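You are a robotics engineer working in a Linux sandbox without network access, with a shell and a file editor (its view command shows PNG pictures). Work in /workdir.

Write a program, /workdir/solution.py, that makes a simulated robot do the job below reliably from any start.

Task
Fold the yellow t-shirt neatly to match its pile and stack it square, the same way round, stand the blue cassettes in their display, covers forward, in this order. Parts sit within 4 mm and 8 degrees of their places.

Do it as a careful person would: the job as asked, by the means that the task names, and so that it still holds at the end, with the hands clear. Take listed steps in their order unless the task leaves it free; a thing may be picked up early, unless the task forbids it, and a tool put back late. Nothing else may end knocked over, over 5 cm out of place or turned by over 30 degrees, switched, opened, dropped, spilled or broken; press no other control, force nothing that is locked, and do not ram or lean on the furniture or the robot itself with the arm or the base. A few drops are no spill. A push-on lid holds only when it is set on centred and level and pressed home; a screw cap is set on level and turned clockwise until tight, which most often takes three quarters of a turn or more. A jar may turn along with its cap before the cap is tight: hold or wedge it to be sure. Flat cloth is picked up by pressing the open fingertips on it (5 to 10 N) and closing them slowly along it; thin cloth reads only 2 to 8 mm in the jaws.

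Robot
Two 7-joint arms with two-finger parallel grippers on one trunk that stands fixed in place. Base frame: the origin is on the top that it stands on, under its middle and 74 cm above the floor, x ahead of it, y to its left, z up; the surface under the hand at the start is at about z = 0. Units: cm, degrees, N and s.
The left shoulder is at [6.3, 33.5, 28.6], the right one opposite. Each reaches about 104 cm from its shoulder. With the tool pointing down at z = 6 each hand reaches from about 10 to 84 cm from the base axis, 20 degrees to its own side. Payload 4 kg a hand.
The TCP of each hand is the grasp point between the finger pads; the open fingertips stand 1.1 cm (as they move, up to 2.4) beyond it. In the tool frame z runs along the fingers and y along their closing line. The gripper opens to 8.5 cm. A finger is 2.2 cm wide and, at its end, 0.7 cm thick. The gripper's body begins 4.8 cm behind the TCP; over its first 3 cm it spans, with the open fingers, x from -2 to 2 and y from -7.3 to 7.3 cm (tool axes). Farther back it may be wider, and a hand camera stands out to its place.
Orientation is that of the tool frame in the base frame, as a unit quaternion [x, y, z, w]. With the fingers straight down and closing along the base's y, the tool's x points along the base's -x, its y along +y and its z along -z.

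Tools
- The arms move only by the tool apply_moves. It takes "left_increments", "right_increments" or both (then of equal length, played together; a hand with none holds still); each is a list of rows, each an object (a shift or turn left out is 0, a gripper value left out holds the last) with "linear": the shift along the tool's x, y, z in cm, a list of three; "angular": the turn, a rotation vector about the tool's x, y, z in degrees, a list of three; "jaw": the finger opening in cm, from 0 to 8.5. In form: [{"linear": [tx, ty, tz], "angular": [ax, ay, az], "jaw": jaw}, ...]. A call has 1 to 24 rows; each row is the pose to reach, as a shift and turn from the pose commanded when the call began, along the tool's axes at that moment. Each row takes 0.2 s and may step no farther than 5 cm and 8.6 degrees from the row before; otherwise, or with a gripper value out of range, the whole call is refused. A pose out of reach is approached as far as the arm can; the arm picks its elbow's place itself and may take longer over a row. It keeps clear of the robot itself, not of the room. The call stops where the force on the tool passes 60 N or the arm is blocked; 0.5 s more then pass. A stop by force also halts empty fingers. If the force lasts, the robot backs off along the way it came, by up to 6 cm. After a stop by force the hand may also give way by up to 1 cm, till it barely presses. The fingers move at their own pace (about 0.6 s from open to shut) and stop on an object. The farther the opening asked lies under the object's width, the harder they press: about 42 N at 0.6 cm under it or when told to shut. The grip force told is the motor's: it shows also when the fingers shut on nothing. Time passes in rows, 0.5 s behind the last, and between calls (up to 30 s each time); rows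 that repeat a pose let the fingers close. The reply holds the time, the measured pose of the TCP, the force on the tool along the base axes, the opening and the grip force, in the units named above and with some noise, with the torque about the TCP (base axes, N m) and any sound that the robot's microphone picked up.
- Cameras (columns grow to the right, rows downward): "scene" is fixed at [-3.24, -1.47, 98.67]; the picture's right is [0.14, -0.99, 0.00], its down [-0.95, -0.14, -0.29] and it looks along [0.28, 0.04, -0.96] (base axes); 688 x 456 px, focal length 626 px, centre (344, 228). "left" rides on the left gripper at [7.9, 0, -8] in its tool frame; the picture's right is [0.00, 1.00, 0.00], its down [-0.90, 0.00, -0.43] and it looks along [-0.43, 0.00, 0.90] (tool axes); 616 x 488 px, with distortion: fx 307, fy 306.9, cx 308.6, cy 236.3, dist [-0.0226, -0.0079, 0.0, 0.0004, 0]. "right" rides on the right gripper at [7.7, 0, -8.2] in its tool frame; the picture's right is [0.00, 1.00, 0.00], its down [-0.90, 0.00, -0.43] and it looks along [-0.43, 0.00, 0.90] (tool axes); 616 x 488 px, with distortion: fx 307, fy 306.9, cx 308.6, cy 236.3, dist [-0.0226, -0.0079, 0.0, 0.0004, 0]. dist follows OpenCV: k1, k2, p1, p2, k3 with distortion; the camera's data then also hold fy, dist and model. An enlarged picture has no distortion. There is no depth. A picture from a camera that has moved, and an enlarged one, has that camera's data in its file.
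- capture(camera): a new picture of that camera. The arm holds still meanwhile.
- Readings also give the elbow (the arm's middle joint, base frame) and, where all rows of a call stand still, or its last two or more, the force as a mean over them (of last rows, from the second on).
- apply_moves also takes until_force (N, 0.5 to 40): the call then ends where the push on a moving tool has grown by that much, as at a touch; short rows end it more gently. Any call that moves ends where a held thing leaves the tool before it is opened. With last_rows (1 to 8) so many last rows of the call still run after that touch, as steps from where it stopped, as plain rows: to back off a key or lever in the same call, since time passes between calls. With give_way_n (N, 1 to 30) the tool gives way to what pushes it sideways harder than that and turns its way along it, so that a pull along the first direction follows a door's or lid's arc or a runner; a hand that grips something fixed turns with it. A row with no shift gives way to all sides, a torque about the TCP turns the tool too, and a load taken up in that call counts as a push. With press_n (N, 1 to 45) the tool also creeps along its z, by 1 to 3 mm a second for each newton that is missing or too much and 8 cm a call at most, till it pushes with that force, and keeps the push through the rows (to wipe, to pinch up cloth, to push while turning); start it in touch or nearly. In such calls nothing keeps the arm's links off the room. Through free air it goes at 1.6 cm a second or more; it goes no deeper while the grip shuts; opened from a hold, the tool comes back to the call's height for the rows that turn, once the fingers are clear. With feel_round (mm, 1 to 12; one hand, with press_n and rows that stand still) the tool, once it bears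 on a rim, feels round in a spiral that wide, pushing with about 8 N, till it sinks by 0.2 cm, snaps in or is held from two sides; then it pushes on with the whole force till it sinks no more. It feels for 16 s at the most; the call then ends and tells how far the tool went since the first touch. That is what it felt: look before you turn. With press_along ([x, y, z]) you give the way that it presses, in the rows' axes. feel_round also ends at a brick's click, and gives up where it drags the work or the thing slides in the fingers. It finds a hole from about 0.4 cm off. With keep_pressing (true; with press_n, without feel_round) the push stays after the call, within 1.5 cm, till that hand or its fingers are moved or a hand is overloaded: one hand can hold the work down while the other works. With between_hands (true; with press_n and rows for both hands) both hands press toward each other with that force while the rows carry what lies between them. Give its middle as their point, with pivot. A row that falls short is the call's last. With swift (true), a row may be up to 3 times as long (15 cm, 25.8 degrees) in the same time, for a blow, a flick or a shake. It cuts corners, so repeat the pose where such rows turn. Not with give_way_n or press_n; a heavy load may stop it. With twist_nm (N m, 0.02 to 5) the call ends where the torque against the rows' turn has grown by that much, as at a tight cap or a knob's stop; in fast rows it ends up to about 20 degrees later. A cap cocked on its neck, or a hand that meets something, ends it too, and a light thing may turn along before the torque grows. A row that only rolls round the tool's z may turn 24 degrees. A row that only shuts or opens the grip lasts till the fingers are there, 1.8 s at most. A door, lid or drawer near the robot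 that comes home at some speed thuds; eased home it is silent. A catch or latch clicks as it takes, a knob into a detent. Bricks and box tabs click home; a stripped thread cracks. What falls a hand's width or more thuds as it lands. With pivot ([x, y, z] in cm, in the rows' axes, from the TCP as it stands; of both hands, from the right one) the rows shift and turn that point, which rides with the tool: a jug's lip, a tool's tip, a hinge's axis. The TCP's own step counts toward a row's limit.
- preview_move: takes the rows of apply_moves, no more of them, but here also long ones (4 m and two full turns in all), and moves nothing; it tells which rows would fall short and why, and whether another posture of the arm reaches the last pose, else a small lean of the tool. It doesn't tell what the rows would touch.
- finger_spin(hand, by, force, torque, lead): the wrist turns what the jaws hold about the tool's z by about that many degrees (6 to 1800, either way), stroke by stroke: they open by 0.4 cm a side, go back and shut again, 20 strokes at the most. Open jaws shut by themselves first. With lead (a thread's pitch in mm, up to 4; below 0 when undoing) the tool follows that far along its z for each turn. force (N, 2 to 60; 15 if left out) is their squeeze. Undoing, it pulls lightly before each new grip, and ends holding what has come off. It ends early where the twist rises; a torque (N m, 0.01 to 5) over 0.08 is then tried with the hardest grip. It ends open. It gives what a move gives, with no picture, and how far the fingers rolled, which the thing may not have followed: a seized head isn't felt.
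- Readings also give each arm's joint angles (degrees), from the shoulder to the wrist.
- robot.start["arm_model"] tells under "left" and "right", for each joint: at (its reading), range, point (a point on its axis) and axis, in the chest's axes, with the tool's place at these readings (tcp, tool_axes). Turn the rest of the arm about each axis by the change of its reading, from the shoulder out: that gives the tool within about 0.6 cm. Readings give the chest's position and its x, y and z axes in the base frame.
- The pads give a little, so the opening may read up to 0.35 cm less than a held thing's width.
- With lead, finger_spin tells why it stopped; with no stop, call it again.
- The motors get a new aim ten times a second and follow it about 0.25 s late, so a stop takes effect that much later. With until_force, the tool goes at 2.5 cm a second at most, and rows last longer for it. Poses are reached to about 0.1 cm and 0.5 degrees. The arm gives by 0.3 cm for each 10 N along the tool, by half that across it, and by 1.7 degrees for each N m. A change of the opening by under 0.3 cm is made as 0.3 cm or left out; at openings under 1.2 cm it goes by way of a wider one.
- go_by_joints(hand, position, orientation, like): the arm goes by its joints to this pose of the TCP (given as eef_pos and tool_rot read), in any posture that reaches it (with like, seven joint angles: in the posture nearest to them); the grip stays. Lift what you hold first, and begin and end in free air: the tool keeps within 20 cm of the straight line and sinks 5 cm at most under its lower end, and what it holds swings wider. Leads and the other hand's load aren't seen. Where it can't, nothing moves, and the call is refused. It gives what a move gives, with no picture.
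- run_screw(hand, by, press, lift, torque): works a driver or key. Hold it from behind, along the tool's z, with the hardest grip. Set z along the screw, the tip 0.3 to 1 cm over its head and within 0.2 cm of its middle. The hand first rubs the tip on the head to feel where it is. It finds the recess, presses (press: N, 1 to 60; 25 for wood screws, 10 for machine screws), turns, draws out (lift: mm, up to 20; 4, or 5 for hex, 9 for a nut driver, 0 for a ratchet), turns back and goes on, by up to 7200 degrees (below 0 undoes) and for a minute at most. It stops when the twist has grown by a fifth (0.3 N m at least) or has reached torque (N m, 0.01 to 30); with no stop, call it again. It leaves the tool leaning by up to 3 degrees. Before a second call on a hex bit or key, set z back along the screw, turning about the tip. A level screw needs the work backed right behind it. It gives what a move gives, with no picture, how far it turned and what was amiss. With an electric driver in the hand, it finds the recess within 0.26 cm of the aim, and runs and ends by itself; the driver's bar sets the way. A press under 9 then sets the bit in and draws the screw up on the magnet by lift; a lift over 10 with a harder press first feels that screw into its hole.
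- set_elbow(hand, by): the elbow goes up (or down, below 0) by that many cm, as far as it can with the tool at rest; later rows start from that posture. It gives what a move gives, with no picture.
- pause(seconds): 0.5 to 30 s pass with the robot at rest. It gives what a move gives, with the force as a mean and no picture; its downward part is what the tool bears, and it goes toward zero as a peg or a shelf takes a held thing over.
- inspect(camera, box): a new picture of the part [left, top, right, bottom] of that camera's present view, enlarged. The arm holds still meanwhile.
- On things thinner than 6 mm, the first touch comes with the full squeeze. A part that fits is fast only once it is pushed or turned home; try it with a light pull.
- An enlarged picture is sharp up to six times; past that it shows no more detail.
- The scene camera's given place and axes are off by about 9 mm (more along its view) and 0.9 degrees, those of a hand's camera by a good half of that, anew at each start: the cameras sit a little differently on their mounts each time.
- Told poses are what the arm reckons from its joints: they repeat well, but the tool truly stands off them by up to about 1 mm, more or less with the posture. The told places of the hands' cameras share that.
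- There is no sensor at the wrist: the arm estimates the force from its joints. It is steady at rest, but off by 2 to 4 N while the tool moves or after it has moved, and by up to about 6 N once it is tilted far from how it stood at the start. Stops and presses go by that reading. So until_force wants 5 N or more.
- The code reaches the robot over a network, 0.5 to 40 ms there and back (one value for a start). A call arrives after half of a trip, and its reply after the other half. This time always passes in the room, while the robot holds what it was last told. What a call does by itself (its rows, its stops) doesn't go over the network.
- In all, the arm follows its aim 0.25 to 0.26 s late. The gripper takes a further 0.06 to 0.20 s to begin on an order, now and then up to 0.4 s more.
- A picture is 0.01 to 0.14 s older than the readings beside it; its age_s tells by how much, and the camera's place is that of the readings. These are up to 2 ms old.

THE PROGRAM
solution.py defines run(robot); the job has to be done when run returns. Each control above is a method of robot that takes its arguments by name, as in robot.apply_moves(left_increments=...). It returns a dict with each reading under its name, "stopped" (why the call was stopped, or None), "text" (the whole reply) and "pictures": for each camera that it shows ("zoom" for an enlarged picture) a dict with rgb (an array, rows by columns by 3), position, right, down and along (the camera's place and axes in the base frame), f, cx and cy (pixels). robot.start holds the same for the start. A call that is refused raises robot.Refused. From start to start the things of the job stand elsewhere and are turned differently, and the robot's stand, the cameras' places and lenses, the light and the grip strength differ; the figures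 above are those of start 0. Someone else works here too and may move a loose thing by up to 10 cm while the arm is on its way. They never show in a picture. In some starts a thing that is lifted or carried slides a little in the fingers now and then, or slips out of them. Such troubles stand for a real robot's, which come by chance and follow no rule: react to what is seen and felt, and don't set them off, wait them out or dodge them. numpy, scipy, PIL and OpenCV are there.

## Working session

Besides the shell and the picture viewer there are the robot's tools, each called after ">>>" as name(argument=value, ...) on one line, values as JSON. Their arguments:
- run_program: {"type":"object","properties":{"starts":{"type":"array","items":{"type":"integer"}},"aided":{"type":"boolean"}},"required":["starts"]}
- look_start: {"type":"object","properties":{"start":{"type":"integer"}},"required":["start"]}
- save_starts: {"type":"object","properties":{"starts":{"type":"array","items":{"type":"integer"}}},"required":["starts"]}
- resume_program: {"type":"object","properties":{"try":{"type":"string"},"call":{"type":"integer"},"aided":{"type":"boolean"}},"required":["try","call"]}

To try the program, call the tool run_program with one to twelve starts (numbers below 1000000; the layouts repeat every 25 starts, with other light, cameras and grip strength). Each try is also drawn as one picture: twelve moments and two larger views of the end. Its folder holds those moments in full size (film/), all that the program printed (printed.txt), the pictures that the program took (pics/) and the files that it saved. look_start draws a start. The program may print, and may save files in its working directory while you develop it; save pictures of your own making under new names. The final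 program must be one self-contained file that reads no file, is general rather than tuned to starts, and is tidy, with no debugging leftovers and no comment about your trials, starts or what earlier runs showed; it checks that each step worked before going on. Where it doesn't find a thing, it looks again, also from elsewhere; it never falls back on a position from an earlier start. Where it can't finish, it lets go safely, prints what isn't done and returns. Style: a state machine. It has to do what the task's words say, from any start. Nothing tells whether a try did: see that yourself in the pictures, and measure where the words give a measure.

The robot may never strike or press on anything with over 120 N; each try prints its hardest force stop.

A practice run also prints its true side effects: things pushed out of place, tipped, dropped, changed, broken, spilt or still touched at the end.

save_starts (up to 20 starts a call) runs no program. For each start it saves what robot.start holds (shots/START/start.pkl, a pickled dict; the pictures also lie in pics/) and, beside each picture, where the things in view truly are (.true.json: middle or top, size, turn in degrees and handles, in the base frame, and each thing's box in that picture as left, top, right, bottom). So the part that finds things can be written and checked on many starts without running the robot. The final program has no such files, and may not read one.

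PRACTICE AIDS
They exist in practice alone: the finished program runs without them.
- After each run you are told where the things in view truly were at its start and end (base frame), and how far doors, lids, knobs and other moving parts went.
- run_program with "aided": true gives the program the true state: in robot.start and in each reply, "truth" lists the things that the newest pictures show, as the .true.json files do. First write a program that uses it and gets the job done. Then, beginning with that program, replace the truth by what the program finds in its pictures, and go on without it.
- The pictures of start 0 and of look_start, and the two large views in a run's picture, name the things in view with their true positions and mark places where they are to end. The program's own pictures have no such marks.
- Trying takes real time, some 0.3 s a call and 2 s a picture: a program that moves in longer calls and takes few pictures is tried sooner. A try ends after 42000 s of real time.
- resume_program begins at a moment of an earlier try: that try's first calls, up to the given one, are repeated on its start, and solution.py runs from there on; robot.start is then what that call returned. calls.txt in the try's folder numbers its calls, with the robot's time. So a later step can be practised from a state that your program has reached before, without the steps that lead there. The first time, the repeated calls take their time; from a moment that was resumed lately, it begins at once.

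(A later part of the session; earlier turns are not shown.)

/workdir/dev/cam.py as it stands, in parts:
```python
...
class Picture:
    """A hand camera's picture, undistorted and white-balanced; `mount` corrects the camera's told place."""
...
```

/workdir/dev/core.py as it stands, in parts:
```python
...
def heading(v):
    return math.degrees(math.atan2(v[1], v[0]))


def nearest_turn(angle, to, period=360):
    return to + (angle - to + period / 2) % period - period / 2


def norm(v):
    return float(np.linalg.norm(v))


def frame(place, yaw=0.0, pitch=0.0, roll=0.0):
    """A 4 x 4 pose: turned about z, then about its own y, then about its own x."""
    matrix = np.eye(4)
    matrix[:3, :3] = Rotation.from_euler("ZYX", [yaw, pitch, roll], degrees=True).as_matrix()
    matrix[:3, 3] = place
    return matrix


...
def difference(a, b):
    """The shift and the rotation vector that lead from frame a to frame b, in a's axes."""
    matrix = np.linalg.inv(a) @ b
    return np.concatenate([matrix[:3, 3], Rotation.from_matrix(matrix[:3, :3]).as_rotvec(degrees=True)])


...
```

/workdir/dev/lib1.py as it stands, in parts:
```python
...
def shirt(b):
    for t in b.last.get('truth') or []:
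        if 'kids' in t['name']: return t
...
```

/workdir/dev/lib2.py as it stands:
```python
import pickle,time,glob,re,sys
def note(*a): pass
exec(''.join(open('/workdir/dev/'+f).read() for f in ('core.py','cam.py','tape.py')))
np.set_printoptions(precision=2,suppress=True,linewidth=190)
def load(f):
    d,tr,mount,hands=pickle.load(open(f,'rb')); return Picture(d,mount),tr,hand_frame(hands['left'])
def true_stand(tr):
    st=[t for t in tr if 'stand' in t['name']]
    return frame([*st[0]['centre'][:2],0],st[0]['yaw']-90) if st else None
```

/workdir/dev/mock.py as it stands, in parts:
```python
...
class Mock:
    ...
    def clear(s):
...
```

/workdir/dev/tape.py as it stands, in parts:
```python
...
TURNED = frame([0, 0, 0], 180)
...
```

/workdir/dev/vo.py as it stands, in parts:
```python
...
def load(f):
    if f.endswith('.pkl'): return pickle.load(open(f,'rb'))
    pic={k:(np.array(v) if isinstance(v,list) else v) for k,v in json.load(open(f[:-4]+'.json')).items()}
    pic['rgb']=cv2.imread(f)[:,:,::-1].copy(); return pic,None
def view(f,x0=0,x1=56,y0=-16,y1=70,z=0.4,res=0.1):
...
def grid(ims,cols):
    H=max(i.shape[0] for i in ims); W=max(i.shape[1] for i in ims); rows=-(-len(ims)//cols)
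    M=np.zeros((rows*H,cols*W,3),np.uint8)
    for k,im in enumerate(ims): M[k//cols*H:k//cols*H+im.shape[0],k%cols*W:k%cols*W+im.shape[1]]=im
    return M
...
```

```bash
cd /workdir; cat dev/prim.py dev/e5.py dev/e4.py dev/see0.py dev/vo.py
```

```text
def up(p, dz):
    q = p.copy(); q[2] += dz
    return q


def back(p, d):
    q = p.copy(); q[:3] -= d * tool_frames(p)[1][0][:, 2]
    return q


def ways(*ws):
    return {h: [w[h] for w in ws] for h in ws[0]}


def pinch(arms, goals, opening=4.0, over=8, via=None):
    goals = {h: leaned(h, g, unit(g[3]))[0] for h, g in goals.items()}
    paths = {h: (via or {}).get(h, []) + [up(g, over), up(g, 0.5)] for h, g in goals.items()}
    n = max(map(len, paths.values()))
    ok = arms.go(paths, step=[4.7] * (n - 1) + [3.5], jaw=opening); show(arms, 'low')
    if not ok: raise RuntimeError('short')
    arms.play({h: [(arms.at[h], j) for j in (None, None, None, opening * .72, opening * .45, opening * .2, 0)] for h in goals}, press_n=7); show(arms, 'pinched')
    if min(arms.width(h) for h in goals) < 0.05: raise RuntimeError('empty')


def lay(arms, paths, step, opening=2.5, rise=7):
    rows = arms.rows(paths, step)
    ends = {h: r[-1][0] for h, r in rows.items()}
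    away = arms.rows({h: [back(p, rise)] for h, p in ends.items()}, 3.5, ends)
    ok = arms.play({h: rows[h] + [(ends[h], None), (ends[h], opening)] + away[h] for h in rows}); show(arms, 'laid')
    if not ok: raise RuntimeError('short')


def pair(c, line, half, z, cams, lean=(0, 0), inward=(0, 0)):
    u = unit(line); c = np.array(c, float); lean = np.array(lean, float)
    return {'left': pose(c + half * u, z, line + cams[0], lean - inward[0] * u), 'right': pose(c - half * u, z, line + cams[1], lean + inward[1] * u)}


def look(arms, name, right=(24, -16)):
    arms.go({'left': [up(arms.at['left'], 8), pose((33, 16), 42, 0, (5, 0))], 'right': [up(arms.at['right'], 10), pose(right, 24, 60)]}, jaw=4)
    return keep(arms, 'left', name)


def run(robot):
    arms = Arms(robot)
    t = truth(arms); pts = [np.array(p[:2]) for p in t['own_corners']]
    o = (pts[0] + pts[1]) / 2; ax = np.array(t['neck'][:2]) - o; L = norm(ax); ax /= L; sd = np.array([-ax[1], ax[0]]); th = heading(ax)
    a, b = 1.6, min(L - 2, (48 - (o - 9.5 * sd)[0]) / ax[0]); half = (b - a) / 2
    c = o + ax * (a + b) / 2 - 9.5 * sd; line = th + 180; cams = (-180, 0)
    g = pair(c, line, half, 0, cams)
    pinch(arms, g, via={'left': [up(g['left'], 20)], 'right': [pose((40, -8), 22, 100)]})
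    P = lambda c, line, z, lean=(0, 0), h=half: pair(c, line, h, z, cams, lean)
    arms.go(ways(P(c + 7 * sd, line, 14), P(c + 14 * sd + [3, 0], line - 5, 30), P((48, 17), 125, 31), P((57, 16), 90, 29), P((57, 16), 90, 19))); show(arms, 'hung'); keep(arms, 'scene', 'i_hung')
    lay(arms, ways(P((46, 16), 90, 16), P((36, 16), 90, 11), P((27, 16), 90, 4, (-20, 0)), P((23, 16), 90, 0.8, (-28, 0), half - 0.3)), 3.6)
    look(arms, 'j_fold1')
    x2 = 23 + 17.8
    g = P((x2, 16), 90, 0)
    pinch(arms, g, via={'left': [up(g['left'], 20)], 'right': [up(g['right'], 16)]})
    lay(arms, ways(P((x2 - 4, 16), 90, 7), P((x2 - 11, 16), 90, 13), P((x2 - 9, 16), 90, 12), P((x2 - 3, 16), 90, 5, (20, 0)), P((x2 + 0.5, 16), 90, 1, (28, 0), half - 0.3)), 3.0)
    look(arms, 'k_fold2')
    # cross fold
    top = 16 - half - (L + 1.5 - b); c = np.array([(23 + x2) / 2, top + 23.5]); half = 7.3; cams = (-180, -180)
    P = lambda c, line, z, lean=(0, 0), inward=(0, 15): pair(c, line, half, z, cams, lean, inward)
    g = P(c, 180, 0)
    pinch(arms, g, via={'left': [up(g['left'], 20)], 'right': [pose((42, 0), 18, 10)]})
    pc, yaw = PILE; f = unit(yaw - 90); near = pc - 11.45 * f; far = pc + 11.45 * f
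    arms.go(ways(P(c, 180, 14), P(c + [0, 6], 175, 30), P((28, 42), 130, 31, (-5, 0)), P(near, yaw, 30, (-15, 0), (0, 22)))); show(arms, 'over'); keep(arms, 'scene', 'l_over')
    lay(arms, ways(P(near + 2 * f, yaw, 26, (-10, 0), (0, 22)), P(near + 12 * f, yaw, 17, 5 * f, (0, 22)), P(far - 4 * f, yaw, 9.5, 20 * f, (0, 22)), P(far - 1.5 * f, yaw, 6.8, 30 * f, (0, 22))), 3.0)
    arms.go({'left': [up(arms.at['left'], 8), pose((30, 50), 32, 0, (10, 0))], 'right': [up(arms.at['right'], 10), pose((40, 10), 24, 0)]}, jaw=4)
    keep(arms, 'left', 'm_pile'); keep(arms, 'scene', 'm_pile_scene')

PILE = (np.array([28.2, 56.2]), 88)


def up(p, dz):
    q = p.copy(); q[2] += dz
    return q


def back(p, d):
    q = p.copy(); q[:3] -= d * tool_frames(p)[1][0][:, 2]
    return q


def pinch(arms, goals, opening=4.0, over=8, via=None):
    goals = {h: leaned(h, g, unit(g[3]))[0] for h, g in goals.items()}
    paths = {h: (via or {}).get(h, []) + [up(g, over), up(g, 0.5)] for h, g in goals.items()}
    n = max(map(len, paths.values()))
    ok = arms.go(paths, step=[4.7] * (n - 1) + [3.5], jaw=opening); show(arms, 'low')
    if not ok: raise RuntimeError('short')
    arms.play({h: [(arms.at[h], j) for j in (None, None, None, opening * .72, opening * .45, opening * .2, 0)] for h in goals}, press_n=7); show(arms, 'pinched')
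    if min(arms.width(h) for h in goals) < 0.05: raise RuntimeError('empty')


def lay(arms, paths, step, opening=2.5, rise=7):
    rows = arms.rows(paths, step)
    ends = {h: r[-1][0] for h, r in rows.items()}
    away = arms.rows({h: [back(p, rise)] for h, p in ends.items()}, 3.5, ends)
    arms.play({h: rows[h] + [(ends[h], None), (ends[h], opening)] + away[h] for h in rows}); show(arms, 'laid')


def run(robot):
    arms = Arms(robot)
    var = VARIANTS.get(round(robot.start['left_eef_pos'][1], 1), 0); print('variant', var)
    arms.repost('left', pose((30, 27, 32), 32, -10)); arms.repost('right', pose((36, -10), 20, -60))
    found = corners(cloth_mask(top_view(keep(arms, 'left', 'a_heap')))[1])
    a, b = max(((p, q) for p in found for q in found if p[0][1] <= q[0][1]), key=lambda pq: norm(pq[0][0] - pq[1][0]) - 0.03 * (pq[0][2] + pq[1][2]))
    print('pair', a, b)
    pr = a[0] - 1.7 * unit(a[1])
    pinch(arms, {'right': pose(pr, 0, nearest_turn(a[1], -40))})
    g = arms.at['right']
    arms.go({'right': [pose(pr + 2 * unit(a[1]), 4, g[3]), pose((38, 0), 9, -50)]}, step=3.5); show(arms, 'pulled')
    found = corners(cloth_mask(top_view(keep(arms, 'left', 'b_pulled')))[1])
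    b = max(found, key=lambda c: norm(c[0] - arms.at['right'][:2]) - 0.03 * c[2]); print('second', b)
    pl = b[0] - 1.7 * unit(b[1])
    pinch(arms, {'left': pose(pl, 0, -22)}, over=11)
    u, v, c = unit(-15), unit(73), np.array([30., 5])
    two = lambda c, half, z: {'left': pose(c - half * u, z, -15), 'right': pose(c + half * u, z, -15)}
    ways = lambda *ws: {h: [w[h] for w in ws] for h in HANDS}
    arms.go(ways({'left': pose(pl + [1, -2], 12, -20), 'right': pose((42, 0), 14, -35)}, two(c, 22, 32))); show(arms, 'up')
    arms.go(ways(two(c, 28, 32)), step=0.5, until_force=5); show(arms, 'taut'); keep(arms, 'scene', 'c_taut')
    half = norm(arms.at['left'][:2] - arms.at['right'][:2]) / 2 - 0.7
    lay(arms, ways(two(c + 8 * v, half, 25), two(c + 18 * v, half - 1.5, 16), two(c + 26 * v, 19, 8), two(c + 30 * v, 16, 2.5)), 3.6)
    arms.go({'left': [up(arms.at['left'], 8), pose((29, 20), 38, -10)], 'right': [up(arms.at['right'], 8), pose((52, 0), 22, 60)]}, jaw=4); show(arms, 'look')
    keep(arms, 'left', 'd_first'); keep(arms, 'scene', 'd_first_scene')
    t = truth(arms); h0, h1 = [np.array(p[:2]) for p in t['own_corners'][:2]]
    near, far = (h0, h1) if h0[0] < h1[0] else (h1, h0)
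    swap = near is h0; d = heading(far - near); print('swap', swap, near, far)
    if swap:
        pinch(arms, {'left': pose(far, 0, d - 180), 'right': pose(near, 0, d)},
              via={'left': [pose((38, 26), 25, -90), pose(far + [0, 6], 16, d - 170)], 'right': [pose((32, -4), 18, 30), pose(near + [0, -6], 16, d)]})
    else:
        pinch(arms, {'left': pose(near, 0, d), 'right': pose(far, 0, d + 180)}, via={'left': [pose(near + [2, 3], 20, d)], 'right': [pose(far + [3, 0], 16, d + 160)]})
    half = norm(arms.at['left'][:2] - arms.at['right'][:2]) / 2
    a0 = heading(arms.at['left'][:2] - arms.at['right'][:2]); a0 = nearest_turn(a0, 90)
    c0 = (near + far) / 2
    def hem(c, a, z, half=half, lean=(0, 0)):
        return {'left': pose(np.array(c) + half * unit(a), z, a - 180, lean), 'right': pose(np.array(c) - half * unit(a), z, a)}
    arms.go(ways(hem(c0 + [1, 6], a0, 22), hem(c0 + [5, 12], a0, 40), hem((42, 20), (a0 + 100) / 2, 42), hem((54, 19), 100, 40), hem((56, 19), 100, 22))); show(arms, 'hung'); keep(arms, 'scene', 'e_hung')
    ax = unit(10); end = np.array([12., 11.5])
    lay(arms, ways(hem(end + 36 * ax, 100, 6), hem(end + 12 * ax, 100, 3), hem(end + 2 * ax, 100, 2, lean=(-22, 0)), hem(end, 100, 0.8, half - 0.5, (-26, 0))), 3.6)
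    look = pose((30, 14), 40, 0)
    arms.go({'left': [pose((22, 24), 20, -60), look], 'right': [pose((20, -8), 18, 60), pose((22, -20), 22, 0)]}, jaw=4); show(arms, 'look')
    keep(arms, 'left', 'f_flat')
    t = truth(arms); pts = [np.array(p[:2]) for p in t['own_corners']]
    o = (pts[0] + pts[1]) / 2; ax = np.array(t['neck'][:2]) - o; L = norm(ax); ax /= L; sd = np.array([-ax[1], ax[0]]); th = heading(ax)
    o = o - ax * 0
    for sign in (1, -1):
        H = max(pts[:2], key=lambda p: sign * (p - o) @ sd); S = max(pts[2:], key=lambda p: sign * (p - o) @ sd)
        S = S - sign * sd * 0.5; S[0] = min(S[0], 47.5)
        if var == 0:   # jaws close along the fold line
            cr, cl = (th - 85 if sign > 0 else th + 90), th - 90 * sign
            l0 = {'right': sd * 20 if sign > 0 else sd * 0, 'left': sd * 0}
        else:          # jaws close across the fold line
            cr, cl = th, th
            l0 = {'right': -ax * 20 if sign > 0 else sd * 0, 'left': sd * 0}
        if var == 0 and sign < 0: cl = th + 90
        goals = {'right': pose(H, 0, cr, l0['right']), 'left': pose(S, 0, cl, l0['left'])}
        pinch(arms, goals, via={'right': [pose(H + [4, -8], 16, cr, l0['right'])], 'left': [pose(S + [0, 3], 18, cl)]}, over=10)
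        paths = {}
        for h in HANDS:
            g = arms.at[h]; dist = sign * (g[:2] - o) @ sd - 9.0; foot = g[:2] - sign * sd * dist
            l1 = sign * sd * (0 if var == 2 else 22 if h == 'right' else 30)
            if h == 'right' and sign < 0: l1 = l1 - ax * 10
            paths[h] = [pose(foot + sign * sd * dist * math.cos(k), 0.72 * dist * math.sin(k) + 1.0 * k / math.pi, g[3], g[4:] + (l1 - g[4:]) * k / math.pi) for k in np.radians([30, 60, 90, 120, 150, 180])]
        lay(arms, paths, 3.2)
        arms.go({'left': [up(arms.at['left'], 6), pose((32, 16), 36, (arms.at['left'][3]) * 0.5)], 'right': [up(arms.at['right'], 5), pose((17, -8), 20, 0)]}, jaw=4); show(arms, 'look')
        keep(arms, 'left', 'g_fold%d' % sign)
    # collar over the hem
    top = o + ax * (L - 3.5); top = top - ax * max(0, (top[0] - 46.5) / ax[0]); below = L - (top - o) @ ax
    pinch(arms, {'left': pose(top + 7.3 * sd, 0, th + 90, -sd * 12), 'right': pose(top - 7.3 * sd, 0, th - 90, sd * 12)}, via={'right': [pose((38, -2), 20, -40)], 'left': [pose((40, 30), 24, 40)]})
    g = {h: arms.at[h] for h in HANDS}; R = 22.9 - below
    def at(along, z, lean=0): return {h: pose(g[h][:2] + ax * along, z, g[h][3], g[h][4:] + ax * lean) for h in HANDS}
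    lay(arms, ways(at(7, 2), *[at(7 - R + R * math.cos(k), 0.85 * R * math.sin(k) + 2, 20 * k / math.pi) for k in np.radians([30, 60, 90, 120, 150, 180])]), 3.6)
    arms.go({'left': [up(arms.at['left'], 8), pose((30, 16), 32, 40)], 'right': [up(arms.at['right'], 8), pose((25, -12), 22, -40)]}, jaw=4); show(arms, 'look')
    keep(arms, 'left', 'h_packet'); keep(arms, 'scene', 'h_packet_scene')

VARIANTS = {3.1: 0, 2.6: 0, 6.8: 1, 5.5: 1, 3.8: 2, 4.8: 2}


RES = 0.15                      # cm per cell of a map of the table
MAP_X, MAP_Y = np.arange(-6, 62, RES), np.arange(-16, 48, RES)


def project(picture, points):
    d = np.asarray(points, np.float32) - picture["position"].astype(np.float32)
    depth = np.maximum(d @ picture["along"].astype(np.float32), 1e-3)
    x, y = d @ picture["right"].astype(np.float32) / depth, d @ picture["down"].astype(np.float32) / depth
    if "dist" in picture:
        k1, k2, p1, p2, k3 = [float(k) for k in picture["dist"]]
        r2 = np.minimum(x * x + y * y, 3.0)
        gain = 1 + r2 * (k1 + r2 * (k2 + r2 * k3))
        x, y = x * gain + 2 * p1 * x * y + p2 * (r2 + 2 * x * x), y * gain + p1 * (r2 + 2 * y * y) + 2 * p2 * x * y
    return picture["cx"] + picture["f"] * x, picture["cy"] + picture.get("fy", picture["f"]) * y


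def top_view(picture, z=0.3):
    x, y = np.meshgrid(MAP_X, MAP_Y, indexing="ij")
    u, v = project(picture, np.stack([x, y, np.full_like(x, z)], -1))
    return cv2.remap(picture["rgb"], u, v, cv2.INTER_LINEAR)


def yellow(rgb):
    r, g, b = cv2.split(cv2.GaussianBlur(rgb, (0, 0), 1).astype(np.float32))
    return ((r - b) / (r + g + b + 20) > 0.2) & (r > 0.92 * g) & (g - b > 0.12 * (r + g + b))


def cloth_mask(view):
    mask = cv2.morphologyEx(yellow(view).astype(np.uint8), cv2.MORPH_CLOSE, np.ones((3, 3), np.uint8))
    outline = max(cv2.findContours(mask, cv2.RETR_EXTERNAL, cv2.CHAIN_APPROX_NONE)[0], key=cv2.contourArea)
    mask = cv2.drawContours(np.zeros_like(mask), [outline], 0, 1, -1)
    return mask, np.column_stack([MAP_X[outline[:, 0, 1]], MAP_Y[outline[:, 0, 0]]])


def corners(outline, reach=2.2):
    """Convex corners of an outline: (place, heading of the outward bisector, angle)."""
    n = int(reach / RES)
    a, b = np.roll(outline, n, 0) - outline, np.roll(outline, -n, 0) - outline
    sign = np.sign(np.sum(outline[:, 0] * np.roll(outline[:, 1], -1) - outline[:, 1] * np.roll(outline[:, 0], -1)))
    angle = np.degrees(np.arctan2(sign * (b[:, 0] * a[:, 1] - b[:, 1] * a[:, 0]), (a * b).sum(1))) % 360
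    lowest = np.min([np.roll(angle, k) for k in range(-n, n + 1)], axis=0)
    return [(outline[i], heading(-a[i] / norm(a[i]) - b[i] / norm(b[i])), angle[i])
            for i in np.flatnonzero((angle <= lowest) & (angle < 140))]
import sys; sys.path.insert(0,'/workdir/dev')
from lib1 import *
import json
def load(f):
    if f.endswith('.pkl'): return pickle.load(open(f,'rb'))
    pic={k:(np.array(v) if isinstance(v,list) else v) for k,v in json.load(open(f[:-4]+'.json')).items()}
    pic['rgb']=cv2.imread(f)[:,:,::-1].copy(); return pic,None
def view(f,x0=0,x1=56,y0=-16,y1=70,z=0.4,res=0.1):
    pic,tr=load(f)
    o=ortho(pic,x0,x1,y0,y1,z,res)[:,:,::-1].copy()
    for x in range(int(math.ceil(x0/10))*10,int(x1),10):
        for y in range(int(math.ceil(y0/10))*10,int(y1),10):
            cv2.drawMarker(o,(int((y-y0)/res),int((x-x0)/res)),(255,255,255),0,6)
        cv2.putText(o,str(x),(0,int((x-x0)/res)+4),0,0.4,(255,255,255))
    for y in range(int(math.ceil(y0/10))*10,int(y1),10): cv2.putText(o,str(y),(int((y-y0)/res)-8,10),0,0.4,(255,255,255))
    for t in tr or []:
        if 'kids' in t['name']:
            for n,q in zip(['h0','h1','s0','s1','neck'],t['own_corners']+[t['neck']]):
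                c=(int((q[1]-y0)/res),int((q[0]-x0)/res)); cv2.circle(o,c,3,(255,0,0),-1); cv2.putText(o,n,c,0,0.4,(255,0,0),1)
    cv2.putText(o,'/'.join(f.split('/')[1:]),(4,o.shape[0]-5),0,0.45,(0,0,255))
    return o
def grid(ims,cols):
    H=max(i.shape[0] for i in ims); W=max(i.shape[1] for i in ims); rows=-(-len(ims)//cols)
    M=np.zeros((rows*H,cols*W,3),np.uint8)
    for k,im in enumerate(ims): M[k//cols*H:k//cols*H+im.shape[0],k%cols*W:k%cols*W+im.shape[1]]=im
    return M
if __name__=='__main__':
    cols=int(sys.argv[1]); box=[float(v) for v in sys.argv[2].split(',')]
    cv2.imwrite('/workdir/dev/v.png',grid([view(f,*box) for f in sys.argv[3:]],cols))
```

```bash
cd /workdir; python3 dev/vo.py 4 6,54,-10,42,0.4,0.125 runs/009_start0/{a_heap,b_pulled,d_first,f_flat}.pkl runs/009_start1/{a_heap,b_pulled,d_first,f_flat}.pkl runs/009_start{2,3,4,5}/d_first.pkl
```

```text
(no output)
```

View /workdir/dev/v.png

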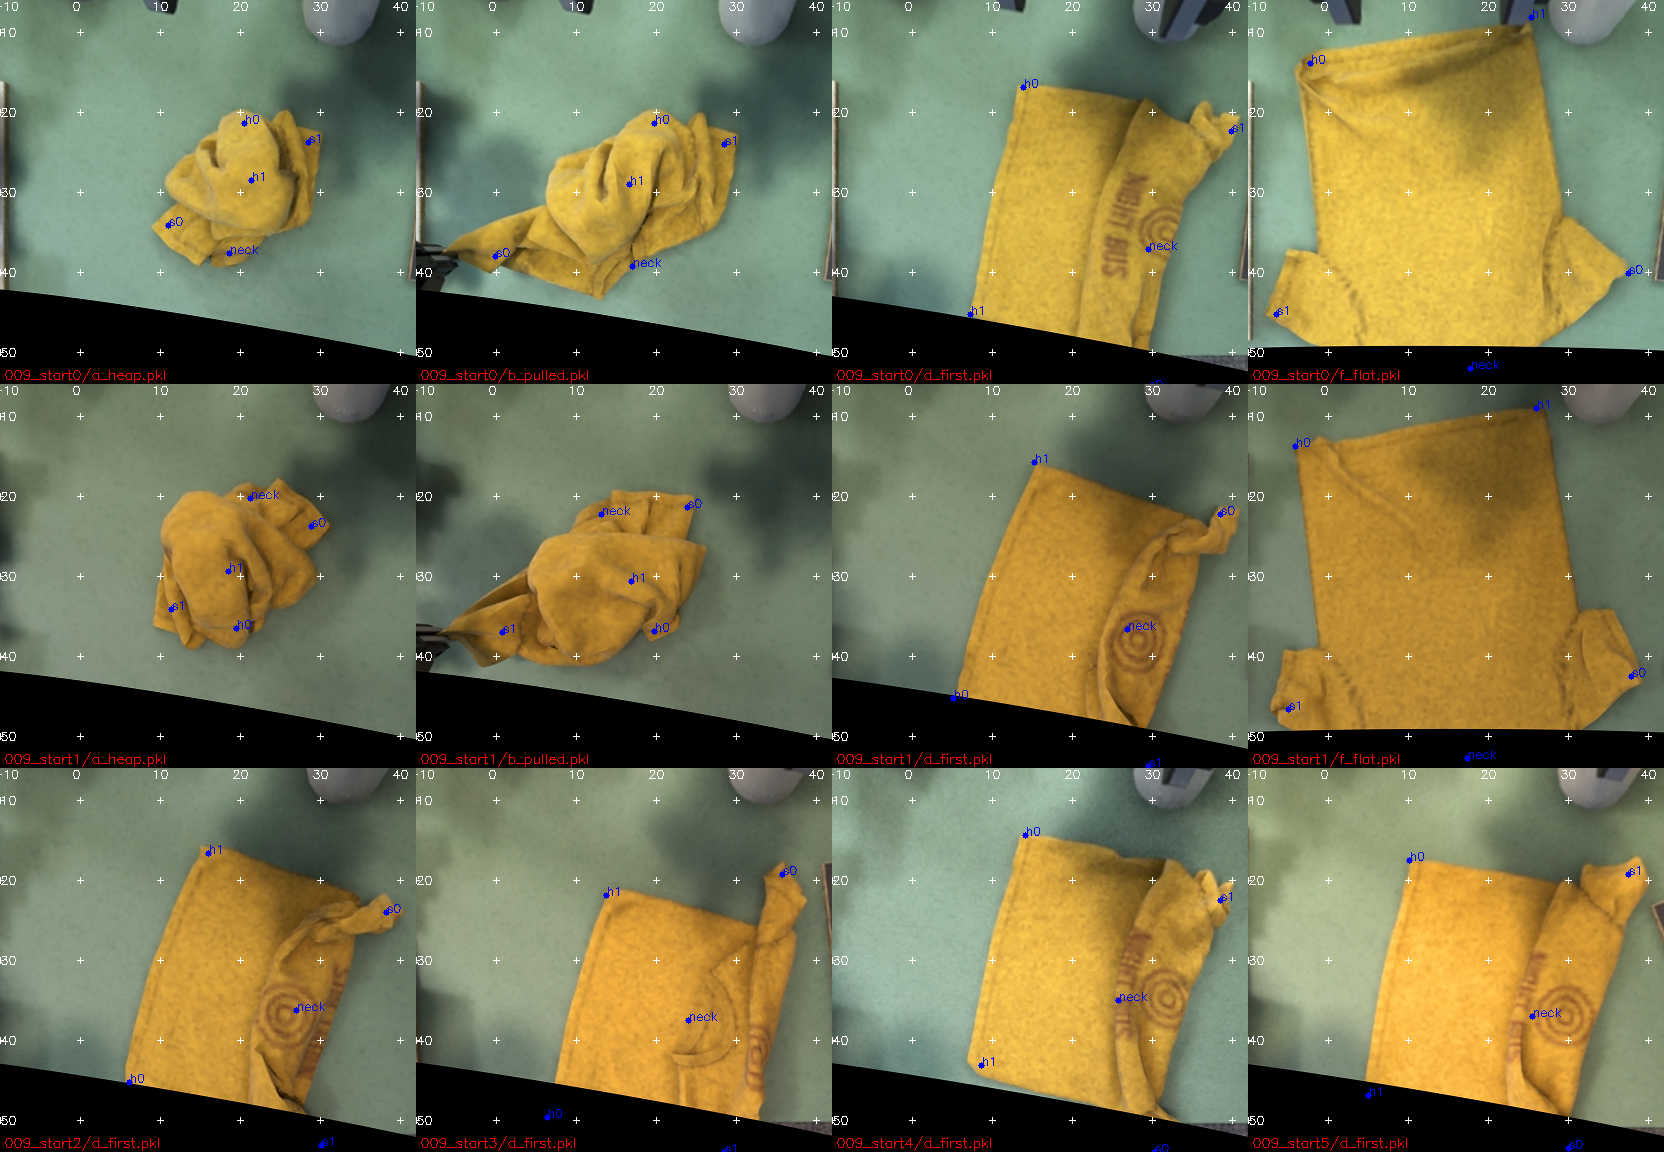

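```bash
cd /workdir; python3 - <<'E'
import sys; sys.path.insert(0,'dev')
from vo import *
ims=[view('runs/009_start2/f_flat.pkl',6,54,-10,42,0.4,0.1),view('runs/010_start2/j_fold1.pkl',6,54,-10,42,0.6,0.1),view('runs/010_start2/k_fold2.pkl',6,54,-10,42,0.8,0.1),view('runs/010_start2/m_pile.pkl',10,46,36,72,6.2,0.07),view('runs/004_start0/pile.pkl',10,46,36,72,5,0.07),view('runs/004_start0/pile2.pkl',10,46,36,72,5,0.07)]
cv2.imwrite('dev/v.png',grid(ims,3))
for f in('runs/010_start2/m_pile.pkl',):
    for t in load(f)[1]:
        if 'shirt' in t['name'] or 'board' in t['name'] or 'pile' in t['name']: print(t)
E
```

```text
{'name': 'yellow kids t-shirt', 'centre': [30.3, 54.9, 5.8], 'corners': [[39.8, 65.5, 6.2], [20.2, 67.1, 5.8], [19.5, 44.5, 3.2], [39.2, 44.9, 5.4]], 'top_z': 8.4, 'own_corners': [[24.3, 61.6, 5.9], [25.3, 46.9, 3.8], [23.3, 51.5, 5.6], [26.9, 56.8, 6.7]], 'lies_open': 0.35, 'neck': [17.9, 55.4, 5.4]}
{'name': 'folded yellow t-shirt', 'centre': [28.2, 56.2, 4.0], 'size': [18.9, 22.9, 2.1], 'yaw': 88.0, 'tilt': 0, 'foot_top_z': [3.0, 5.1]}
{'name': 'folded yellow t-shirt', 'centre': [27.2, 56.1, 1.9], 'size': [18.9, 22.9, 2.1], 'yaw': 85.0, 'tilt': 0, 'foot_top_z': [0.7, 3.1]}
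{'name': 'black shirt board', 'centre': [27.7, 55.7, 0.5], 'size': [22.0, 27.0, 0.9], 'yaw': 87.0, 'tilt': 0, 'foot_top_z': [0.0, 0.9]}
{'name': 'white tape board', 'centre': [29.3, -19.2, 0.5], 'size': [18.0, 33.0, 0.9], 'yaw': 88.0, 'tilt': 0, 'foot_top_z': [0.0, 0.9]}
```

View /workdir/dev/v.png

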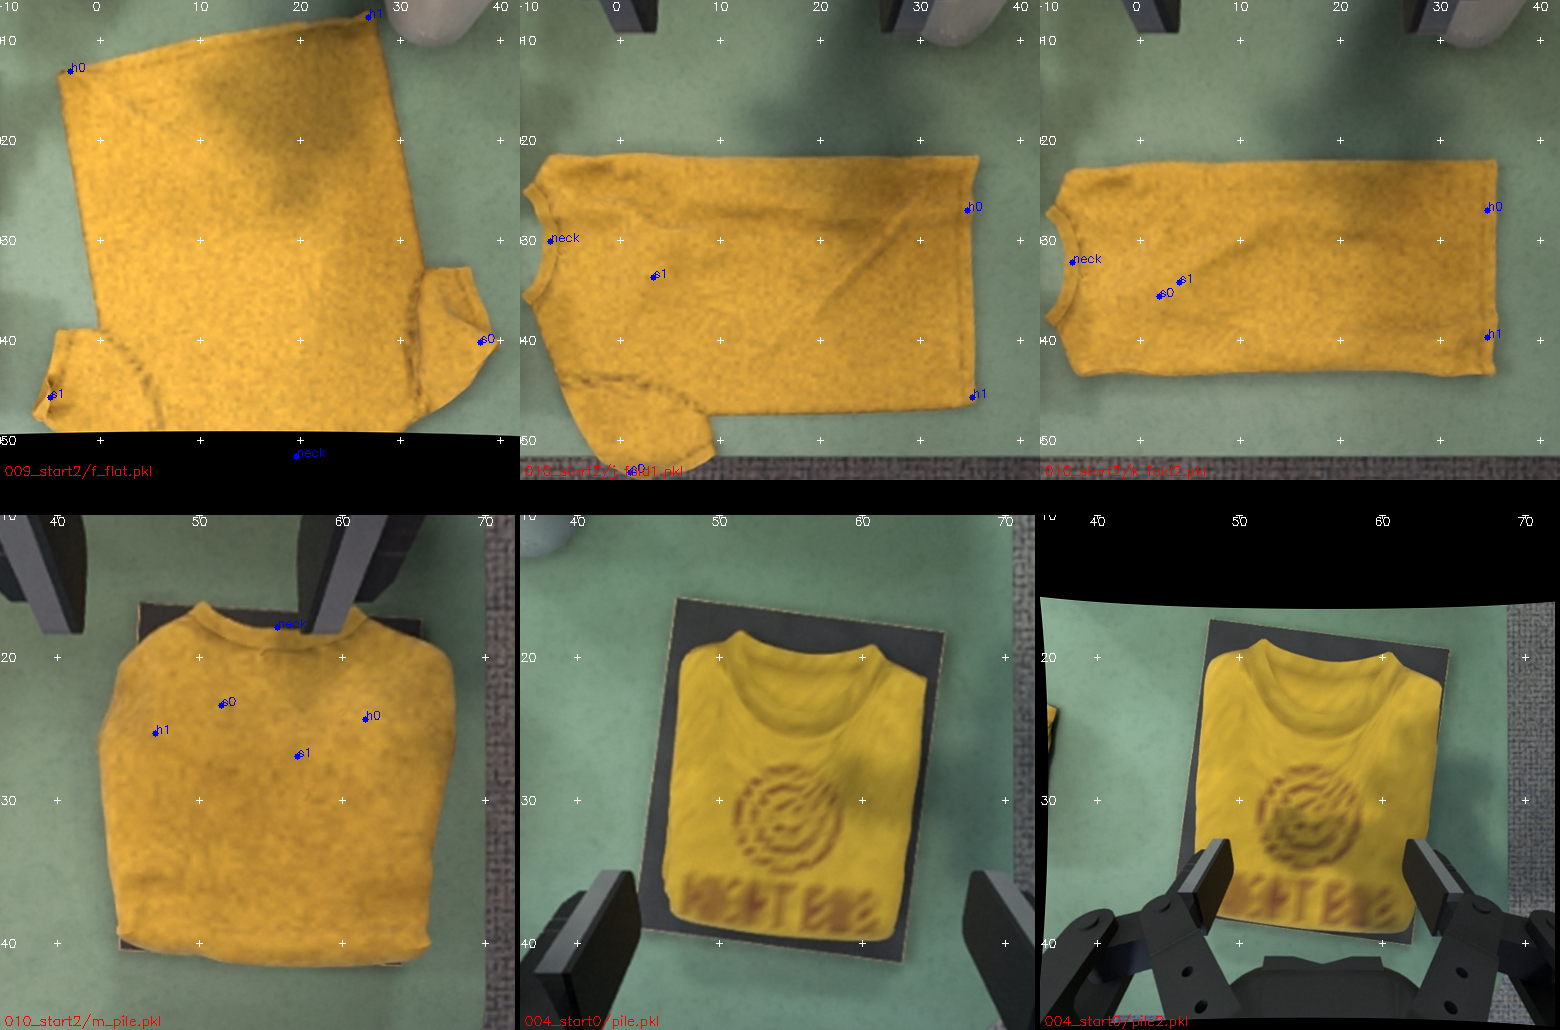

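```bash
cd /workdir; cat > dev/cloth.py <<'E'


# ---------------------------------------------------------------- the t-shirt and its pile
# A shirt's frame lies in the middle of its hem, or of its folded end, with x toward the collar.

CELL = 0.2                      # of a map of the cloth
BODY_WIDTH, BODY_LENGTH = 31.2, 44.5
PILE_TOP = 5.1

Cloth = namedtuple("Cloth", "points outline printed whole")
Corner = namedtuple("Corner", "place outward angle index")
Panel = namedtuple("Panel", "frame width length flaw")


def local(thing, points):
    return (np.asarray(points) - thing[:2, 3]) @ thing[:2, :2]


def on(thing, x, y):
    return thing[:2, 3] + thing[:2, :2] @ [x, y]


def see_cloth(pictures, middle, half, allowed):
    """The largest piece of yellow cloth at the height of `middle` in the allowed places, or None."""
    warm = red = seen = 0
    for picture in pictures:
        layers = [picture.view(image, frame(middle), half, CELL) for image in (picture.warm, picture.red, picture.clear)]
        warm, red, seen = (np.where(seen, old, new) for old, new in zip((warm, red, seen), layers))
    places = middle[:2] + CELL * (np.moveaxis(np.indices(seen.shape), 0, -1) - np.array(seen.shape) // 2)
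    yellow = ((warm + 0.5 * red > 0.42) & (warm > 0.25) & (red > -0.05) & (seen > 0) & allowed(places)).astype(np.uint8)
    yellow = cv2.morphologyEx(cv2.morphologyEx(yellow, cv2.MORPH_CLOSE, np.ones((3, 3))), cv2.MORPH_OPEN, np.ones((3, 3)))
    outline = max(cv2.findContours(yellow, cv2.RETR_EXTERNAL, cv2.CHAIN_APPROX_NONE)[0], key=cv2.contourArea, default=None)
    if outline is None or cv2.contourArea(outline) * CELL ** 2 < 25:
        return None
    mask = cv2.drawContours(np.zeros_like(yellow), [outline], 0, 1, -1)
    inner = cv2.erode(mask, np.ones((7, 7))) > 0
    printed = inner & (red - warm > np.median((red - warm)[mask > 0]) + 0.13) & (red > np.median(red[mask > 0]) + 0.05)
    whole = not (cv2.dilate(mask, np.ones((7, 7))) > seen).any()
    return Cloth(places[mask > 0], places[outline[:, 0, 1], outline[:, 0, 0]], places[printed], whole)


def corners(cloth, reach=2.2):
    """The jutting corners of the outline, each with the heading in which it points."""
    count, line = int(reach / CELL), cloth.outline
    before, after = (np.roll(line, shift, axis=0) - line for shift in (count, -count))
    turning = np.sign(cv2.contourArea(line.astype(np.float32), True))
    angle = np.degrees(np.arctan2(turning * (after[:, 0] * before[:, 1] - after[:, 1] * before[:, 0]),
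                                  (before * after).sum(axis=1))) % 360 + 1e-6 * np.arange(len(line))
    sharpest = np.min([np.roll(angle, shift) for shift in range(-count, count + 1)], axis=0)
    return [Corner(line[k], heading(-before[k] / norm(before[k]) - after[k] / norm(after[k])), angle[k], k)
            for k in np.flatnonzero((angle <= sharpest) & (angle < 145))]


def find_hem(cloth):
    """The frame and the length of the straight edge between two corners that is most like the hem, or None."""
    best, line = (8, None), cloth.outline
    for first, second in itertools.permutations(corners(cloth, 3), 2):
        chord = second.place - first.place
        between = np.roll(line, -first.index, axis=0)[:(second.index - first.index) % len(line) + 1]
        hem = frame([*(first.place + second.place) / 2, 0], heading(chord) + 90)
        hem = hem if np.median(local(hem, cloth.points)[:, 0]) > 0 else hem @ TURNED
        bow = abs(local(hem, between)[:, 0]).max()
        cost = abs(norm(chord) - BODY_WIDTH + 0.7) + 2 * bow + (abs(first.angle - 90) + abs(second.angle - 90)) / 40
        if cost < best[0]:
            best = cost, (hem, norm(chord))
    note('hem', round(best[0], 1))
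    return best[1]


def fit_panel(cloth, yaw, reach):
    """The part of the cloth that has two straight sides for `reach` from the end at which it begins along yaw.
    Its flaw is the most that these sides stray from two parallel lines."""
    for _ in range(3):
        axes = frame([0, 0, 0], yaw)
        along, across = local(axes, cloth.points).T
        stations = np.percentile(along, 0.5) + np.arange(3, reach)
        sides = np.array([[pick(across[abs(along - min(s, along.max())) < CELL]) for s in stations] for pick in (np.min, np.max)])
        half = len(stations) // 2
        yaw += math.degrees(math.atan(np.median(sides[:, half:2 * half] - sides[:, :half]) / half))
    right, left = np.median(sides, axis=1)
    middle = (left + right) / 2
    end = np.median([along[abs(across - middle - k * (left - right) / 12) < CELL].min(initial=99) for k in range(-5, 6)])
    return Panel(axes @ frame([end, middle, 0]), left - right + CELL, along.max() - end + CELL,
                 abs(sides - [[right], [left]]).max())


def face_up(cloth, hem):
    """Whether the side with the print is on top at the hem: the broad lettering then lies before the round logo."""
    along, across = local(hem, cloth.printed).T
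    if len(along) * CELL ** 2 < 6:
        return False
    aside = abs(across - np.median(across))
    broad = (aside > 4.6) & (aside < 8.5)
    note('face', len(along) * CELL ** 2, broad.sum() * CELL ** 2, np.median(along[broad]) if broad.any() else 0, np.median(along[aside < 3]))
    return broad.sum() * CELL ** 2 > 1.5 and np.median(along[broad]) < np.percentile(along[aside < 3], 55)


def find_packet(cloth):
    """The panel of a folded shirt. Its print lies nearer to the folded end than to the collar."""
    middle, _, angle = cv2.minAreaRect(cloth.outline.astype(np.float32))
    if len(cloth.printed) * CELL ** 2 < 15:
        return None
    return fit_panel(cloth, nearest_turn(angle, heading(middle - cloth.printed.mean(axis=0)), 90), 17)
E
sed -i "s/'tape.py')/'tape.py','cloth.py')/" dev/lib2.py
cat >> dev/lib2.py <<'E'
def draw(pics,middle,half,cloth,marks=(),name='',cell=0.125):
    rgb=0; seen=0
    for p in pics:
        v=p.view(p.rgb,frame(middle),half,cell); c=p.view(p.clear,frame(middle),half,cell)[...,None]
        rgb=np.where(seen,rgb,v); seen=np.where(seen,seen,c)
    im=np.ascontiguousarray(np.where(seen,rgb,rgb//2)[:,:,::-1].astype(np.uint8))
    px=lambda q:tuple(((np.asarray(q)[:2]-middle[:2])/cell+np.array(im.shape[:2])//2).round().astype(int)[::-1].tolist())
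    for x in range(-10,70,10):
        cv2.putText(im,str(x),(0,px((x,0))[1]+4),0,0.35,(255,255,255))
        for y in range(-40,80,10): cv2.drawMarker(im,px((x,y)),(255,255,255),0,4)
    for y in range(-40,80,10): cv2.putText(im,str(y),(px((0,y))[0]-8,10),0,0.35,(255,255,255))
    if cloth is not None:
        for q in cloth.outline: cv2.circle(im,px(q),0,(255,0,255))
        for q in cloth.printed: cv2.circle(im,px(q),0,(255,0,0))
    for m in marks:
        m=np.array(m)
        if m.ndim==1: cv2.circle(im,px(m),3,(0,0,255),-1)
        else: cv2.polylines(im,[np.array([px(q) for q in m])],False,(255,255,0))
    cv2.putText(im,name,(4,im.shape[0]-5),0,0.42,(0,0,255)); return im
def grid(ims,cols):
    H=max(i.shape[0] for i in ims); W=max(i.shape[1] for i in ims); rows=-(-len(ims)//cols)
    M=np.zeros((rows*H,cols*W,3),np.uint8)
    for k,im in enumerate(ims): M[k//cols*H:k//cols*H+im.shape[0],k%cols*W:k%cols*W+im.shape[1]]=im
    cv2.imwrite('/workdir/dev/v.png',M)
def box(P): return [on(P.frame,x,y*P.width/2) for x,y in((0,1),(P.length,1),(P.length,-1),(0,-1),(0,1))]
E
cat > dev/t21.py <<'E'
exec(open('/workdir/dev/lib2.py').read())
note=lambda *a:print('   ',*a)
ims=[]
for f in sorted(glob.glob('runs/009_start*/d_first.pkl'))+sorted(glob.glob('runs/009_start[0-2]/f_flat.pkl'))+['runs/010_start2/j_fold1.pkl','runs/010_start2/k_fold2.pkl','runs/004_start0/pile.pkl']:
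    d,tr=pickle.load(open(f,'rb')); p=Picture(d,np.eye(4)); p.clear[:]=1
    pile='pile' in f; mid=np.array([28,55,4.3] if pile else [30,16,0.4]); half=(24,26)
    c=see_cloth([p],mid,half,lambda q:(q[...,1]<42)|pile); print(f,c.whole); marks=[k.place for k in corners(c,3)]
    h=find_hem(c)
    if h: print('    up',face_up(c,h[0]),round(h[1],1)); marks.append([on(h[0],0,h[1]/2),on(h[0],0,-h[1]/2),on(h[0],5,0)])
    P=find_packet(c) if pile else fit_panel(c,-90,24) if 'fold' in f else fit_panel(c,heading(h[0][:2,0]),24) if 'flat' in f else None
    if P: print('    panel',difference(np.eye(4),P.frame)[[0,1,5]],np.array(P[1:])); marks.append(box(P))
    ims.append(draw([p],mid,half,c,marks,f[5:]))
grid(ims,4)
E
python3 dev/t21.py
```

```text
runs/009_start0/d_first.pkl False
    hem 3.0
    face 43.32000000000001 9.240000000000002 16.4123713215521 17.3577018611478
    up True 29.0
runs/009_start1/d_first.pkl False
    hem 3.6
    face 33.32000000000001 0.28 18.63717317721064 19.15636114314659
    up False 29.9
runs/009_start2/d_first.pkl False
    hem 3.9
    face 39.64000000000001 5.960000000000001 20.828330686032913 17.31265302621899
    up False 30.1
runs/009_start3/d_first.pkl False
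    hem 5.3
    face 6.960000000000002 0.0 0 8.223212568022026
    up False 25.6
runs/009_start4/d_first.pkl False
    hem 4.0
    face 56.12000000000001 11.640000000000002 8.301667188278321 6.447166831294379
    up False 30.1
runs/009_start5/d_first.pkl False
    hem 4.8
    face 39.92000000000001 6.7200000000000015 17.72036375742562 21.16815793241434
    up True 27.4
runs/009_start0/f_flat.pkl False
    hem 5.0
    up False 29.6
    panel [10.78 10.54  9.18] [30.34 40.16  0.61]
runs/009_start1/f_flat.pkl False
    hem 3.1
    up False 31.2
    panel [11.19 11.37  8.54] [32.21 40.15  0.37]
runs/009_start2/f_flat.pkl False
    hem 2.6
    up False 31.4
    panel [ 9.86 11.47 10.41] [32.92 41.76  0.33]
runs/010_start2/j_fold1.pkl True
    hem 7.5
    up False 24.6
    panel [ 34.19  35.2  -88.85] [25.63 45.03  0.18]
runs/010_start2/k_fold2.pkl True
    hem 8
    panel [ 32.5  35.6 -90. ] [21.2 45.2  0.6]
runs/004_start0/pile.pkl True
    hem 8
    panel [ 39.38  54.02 174.21] [17.55 21.24  0.24]
```

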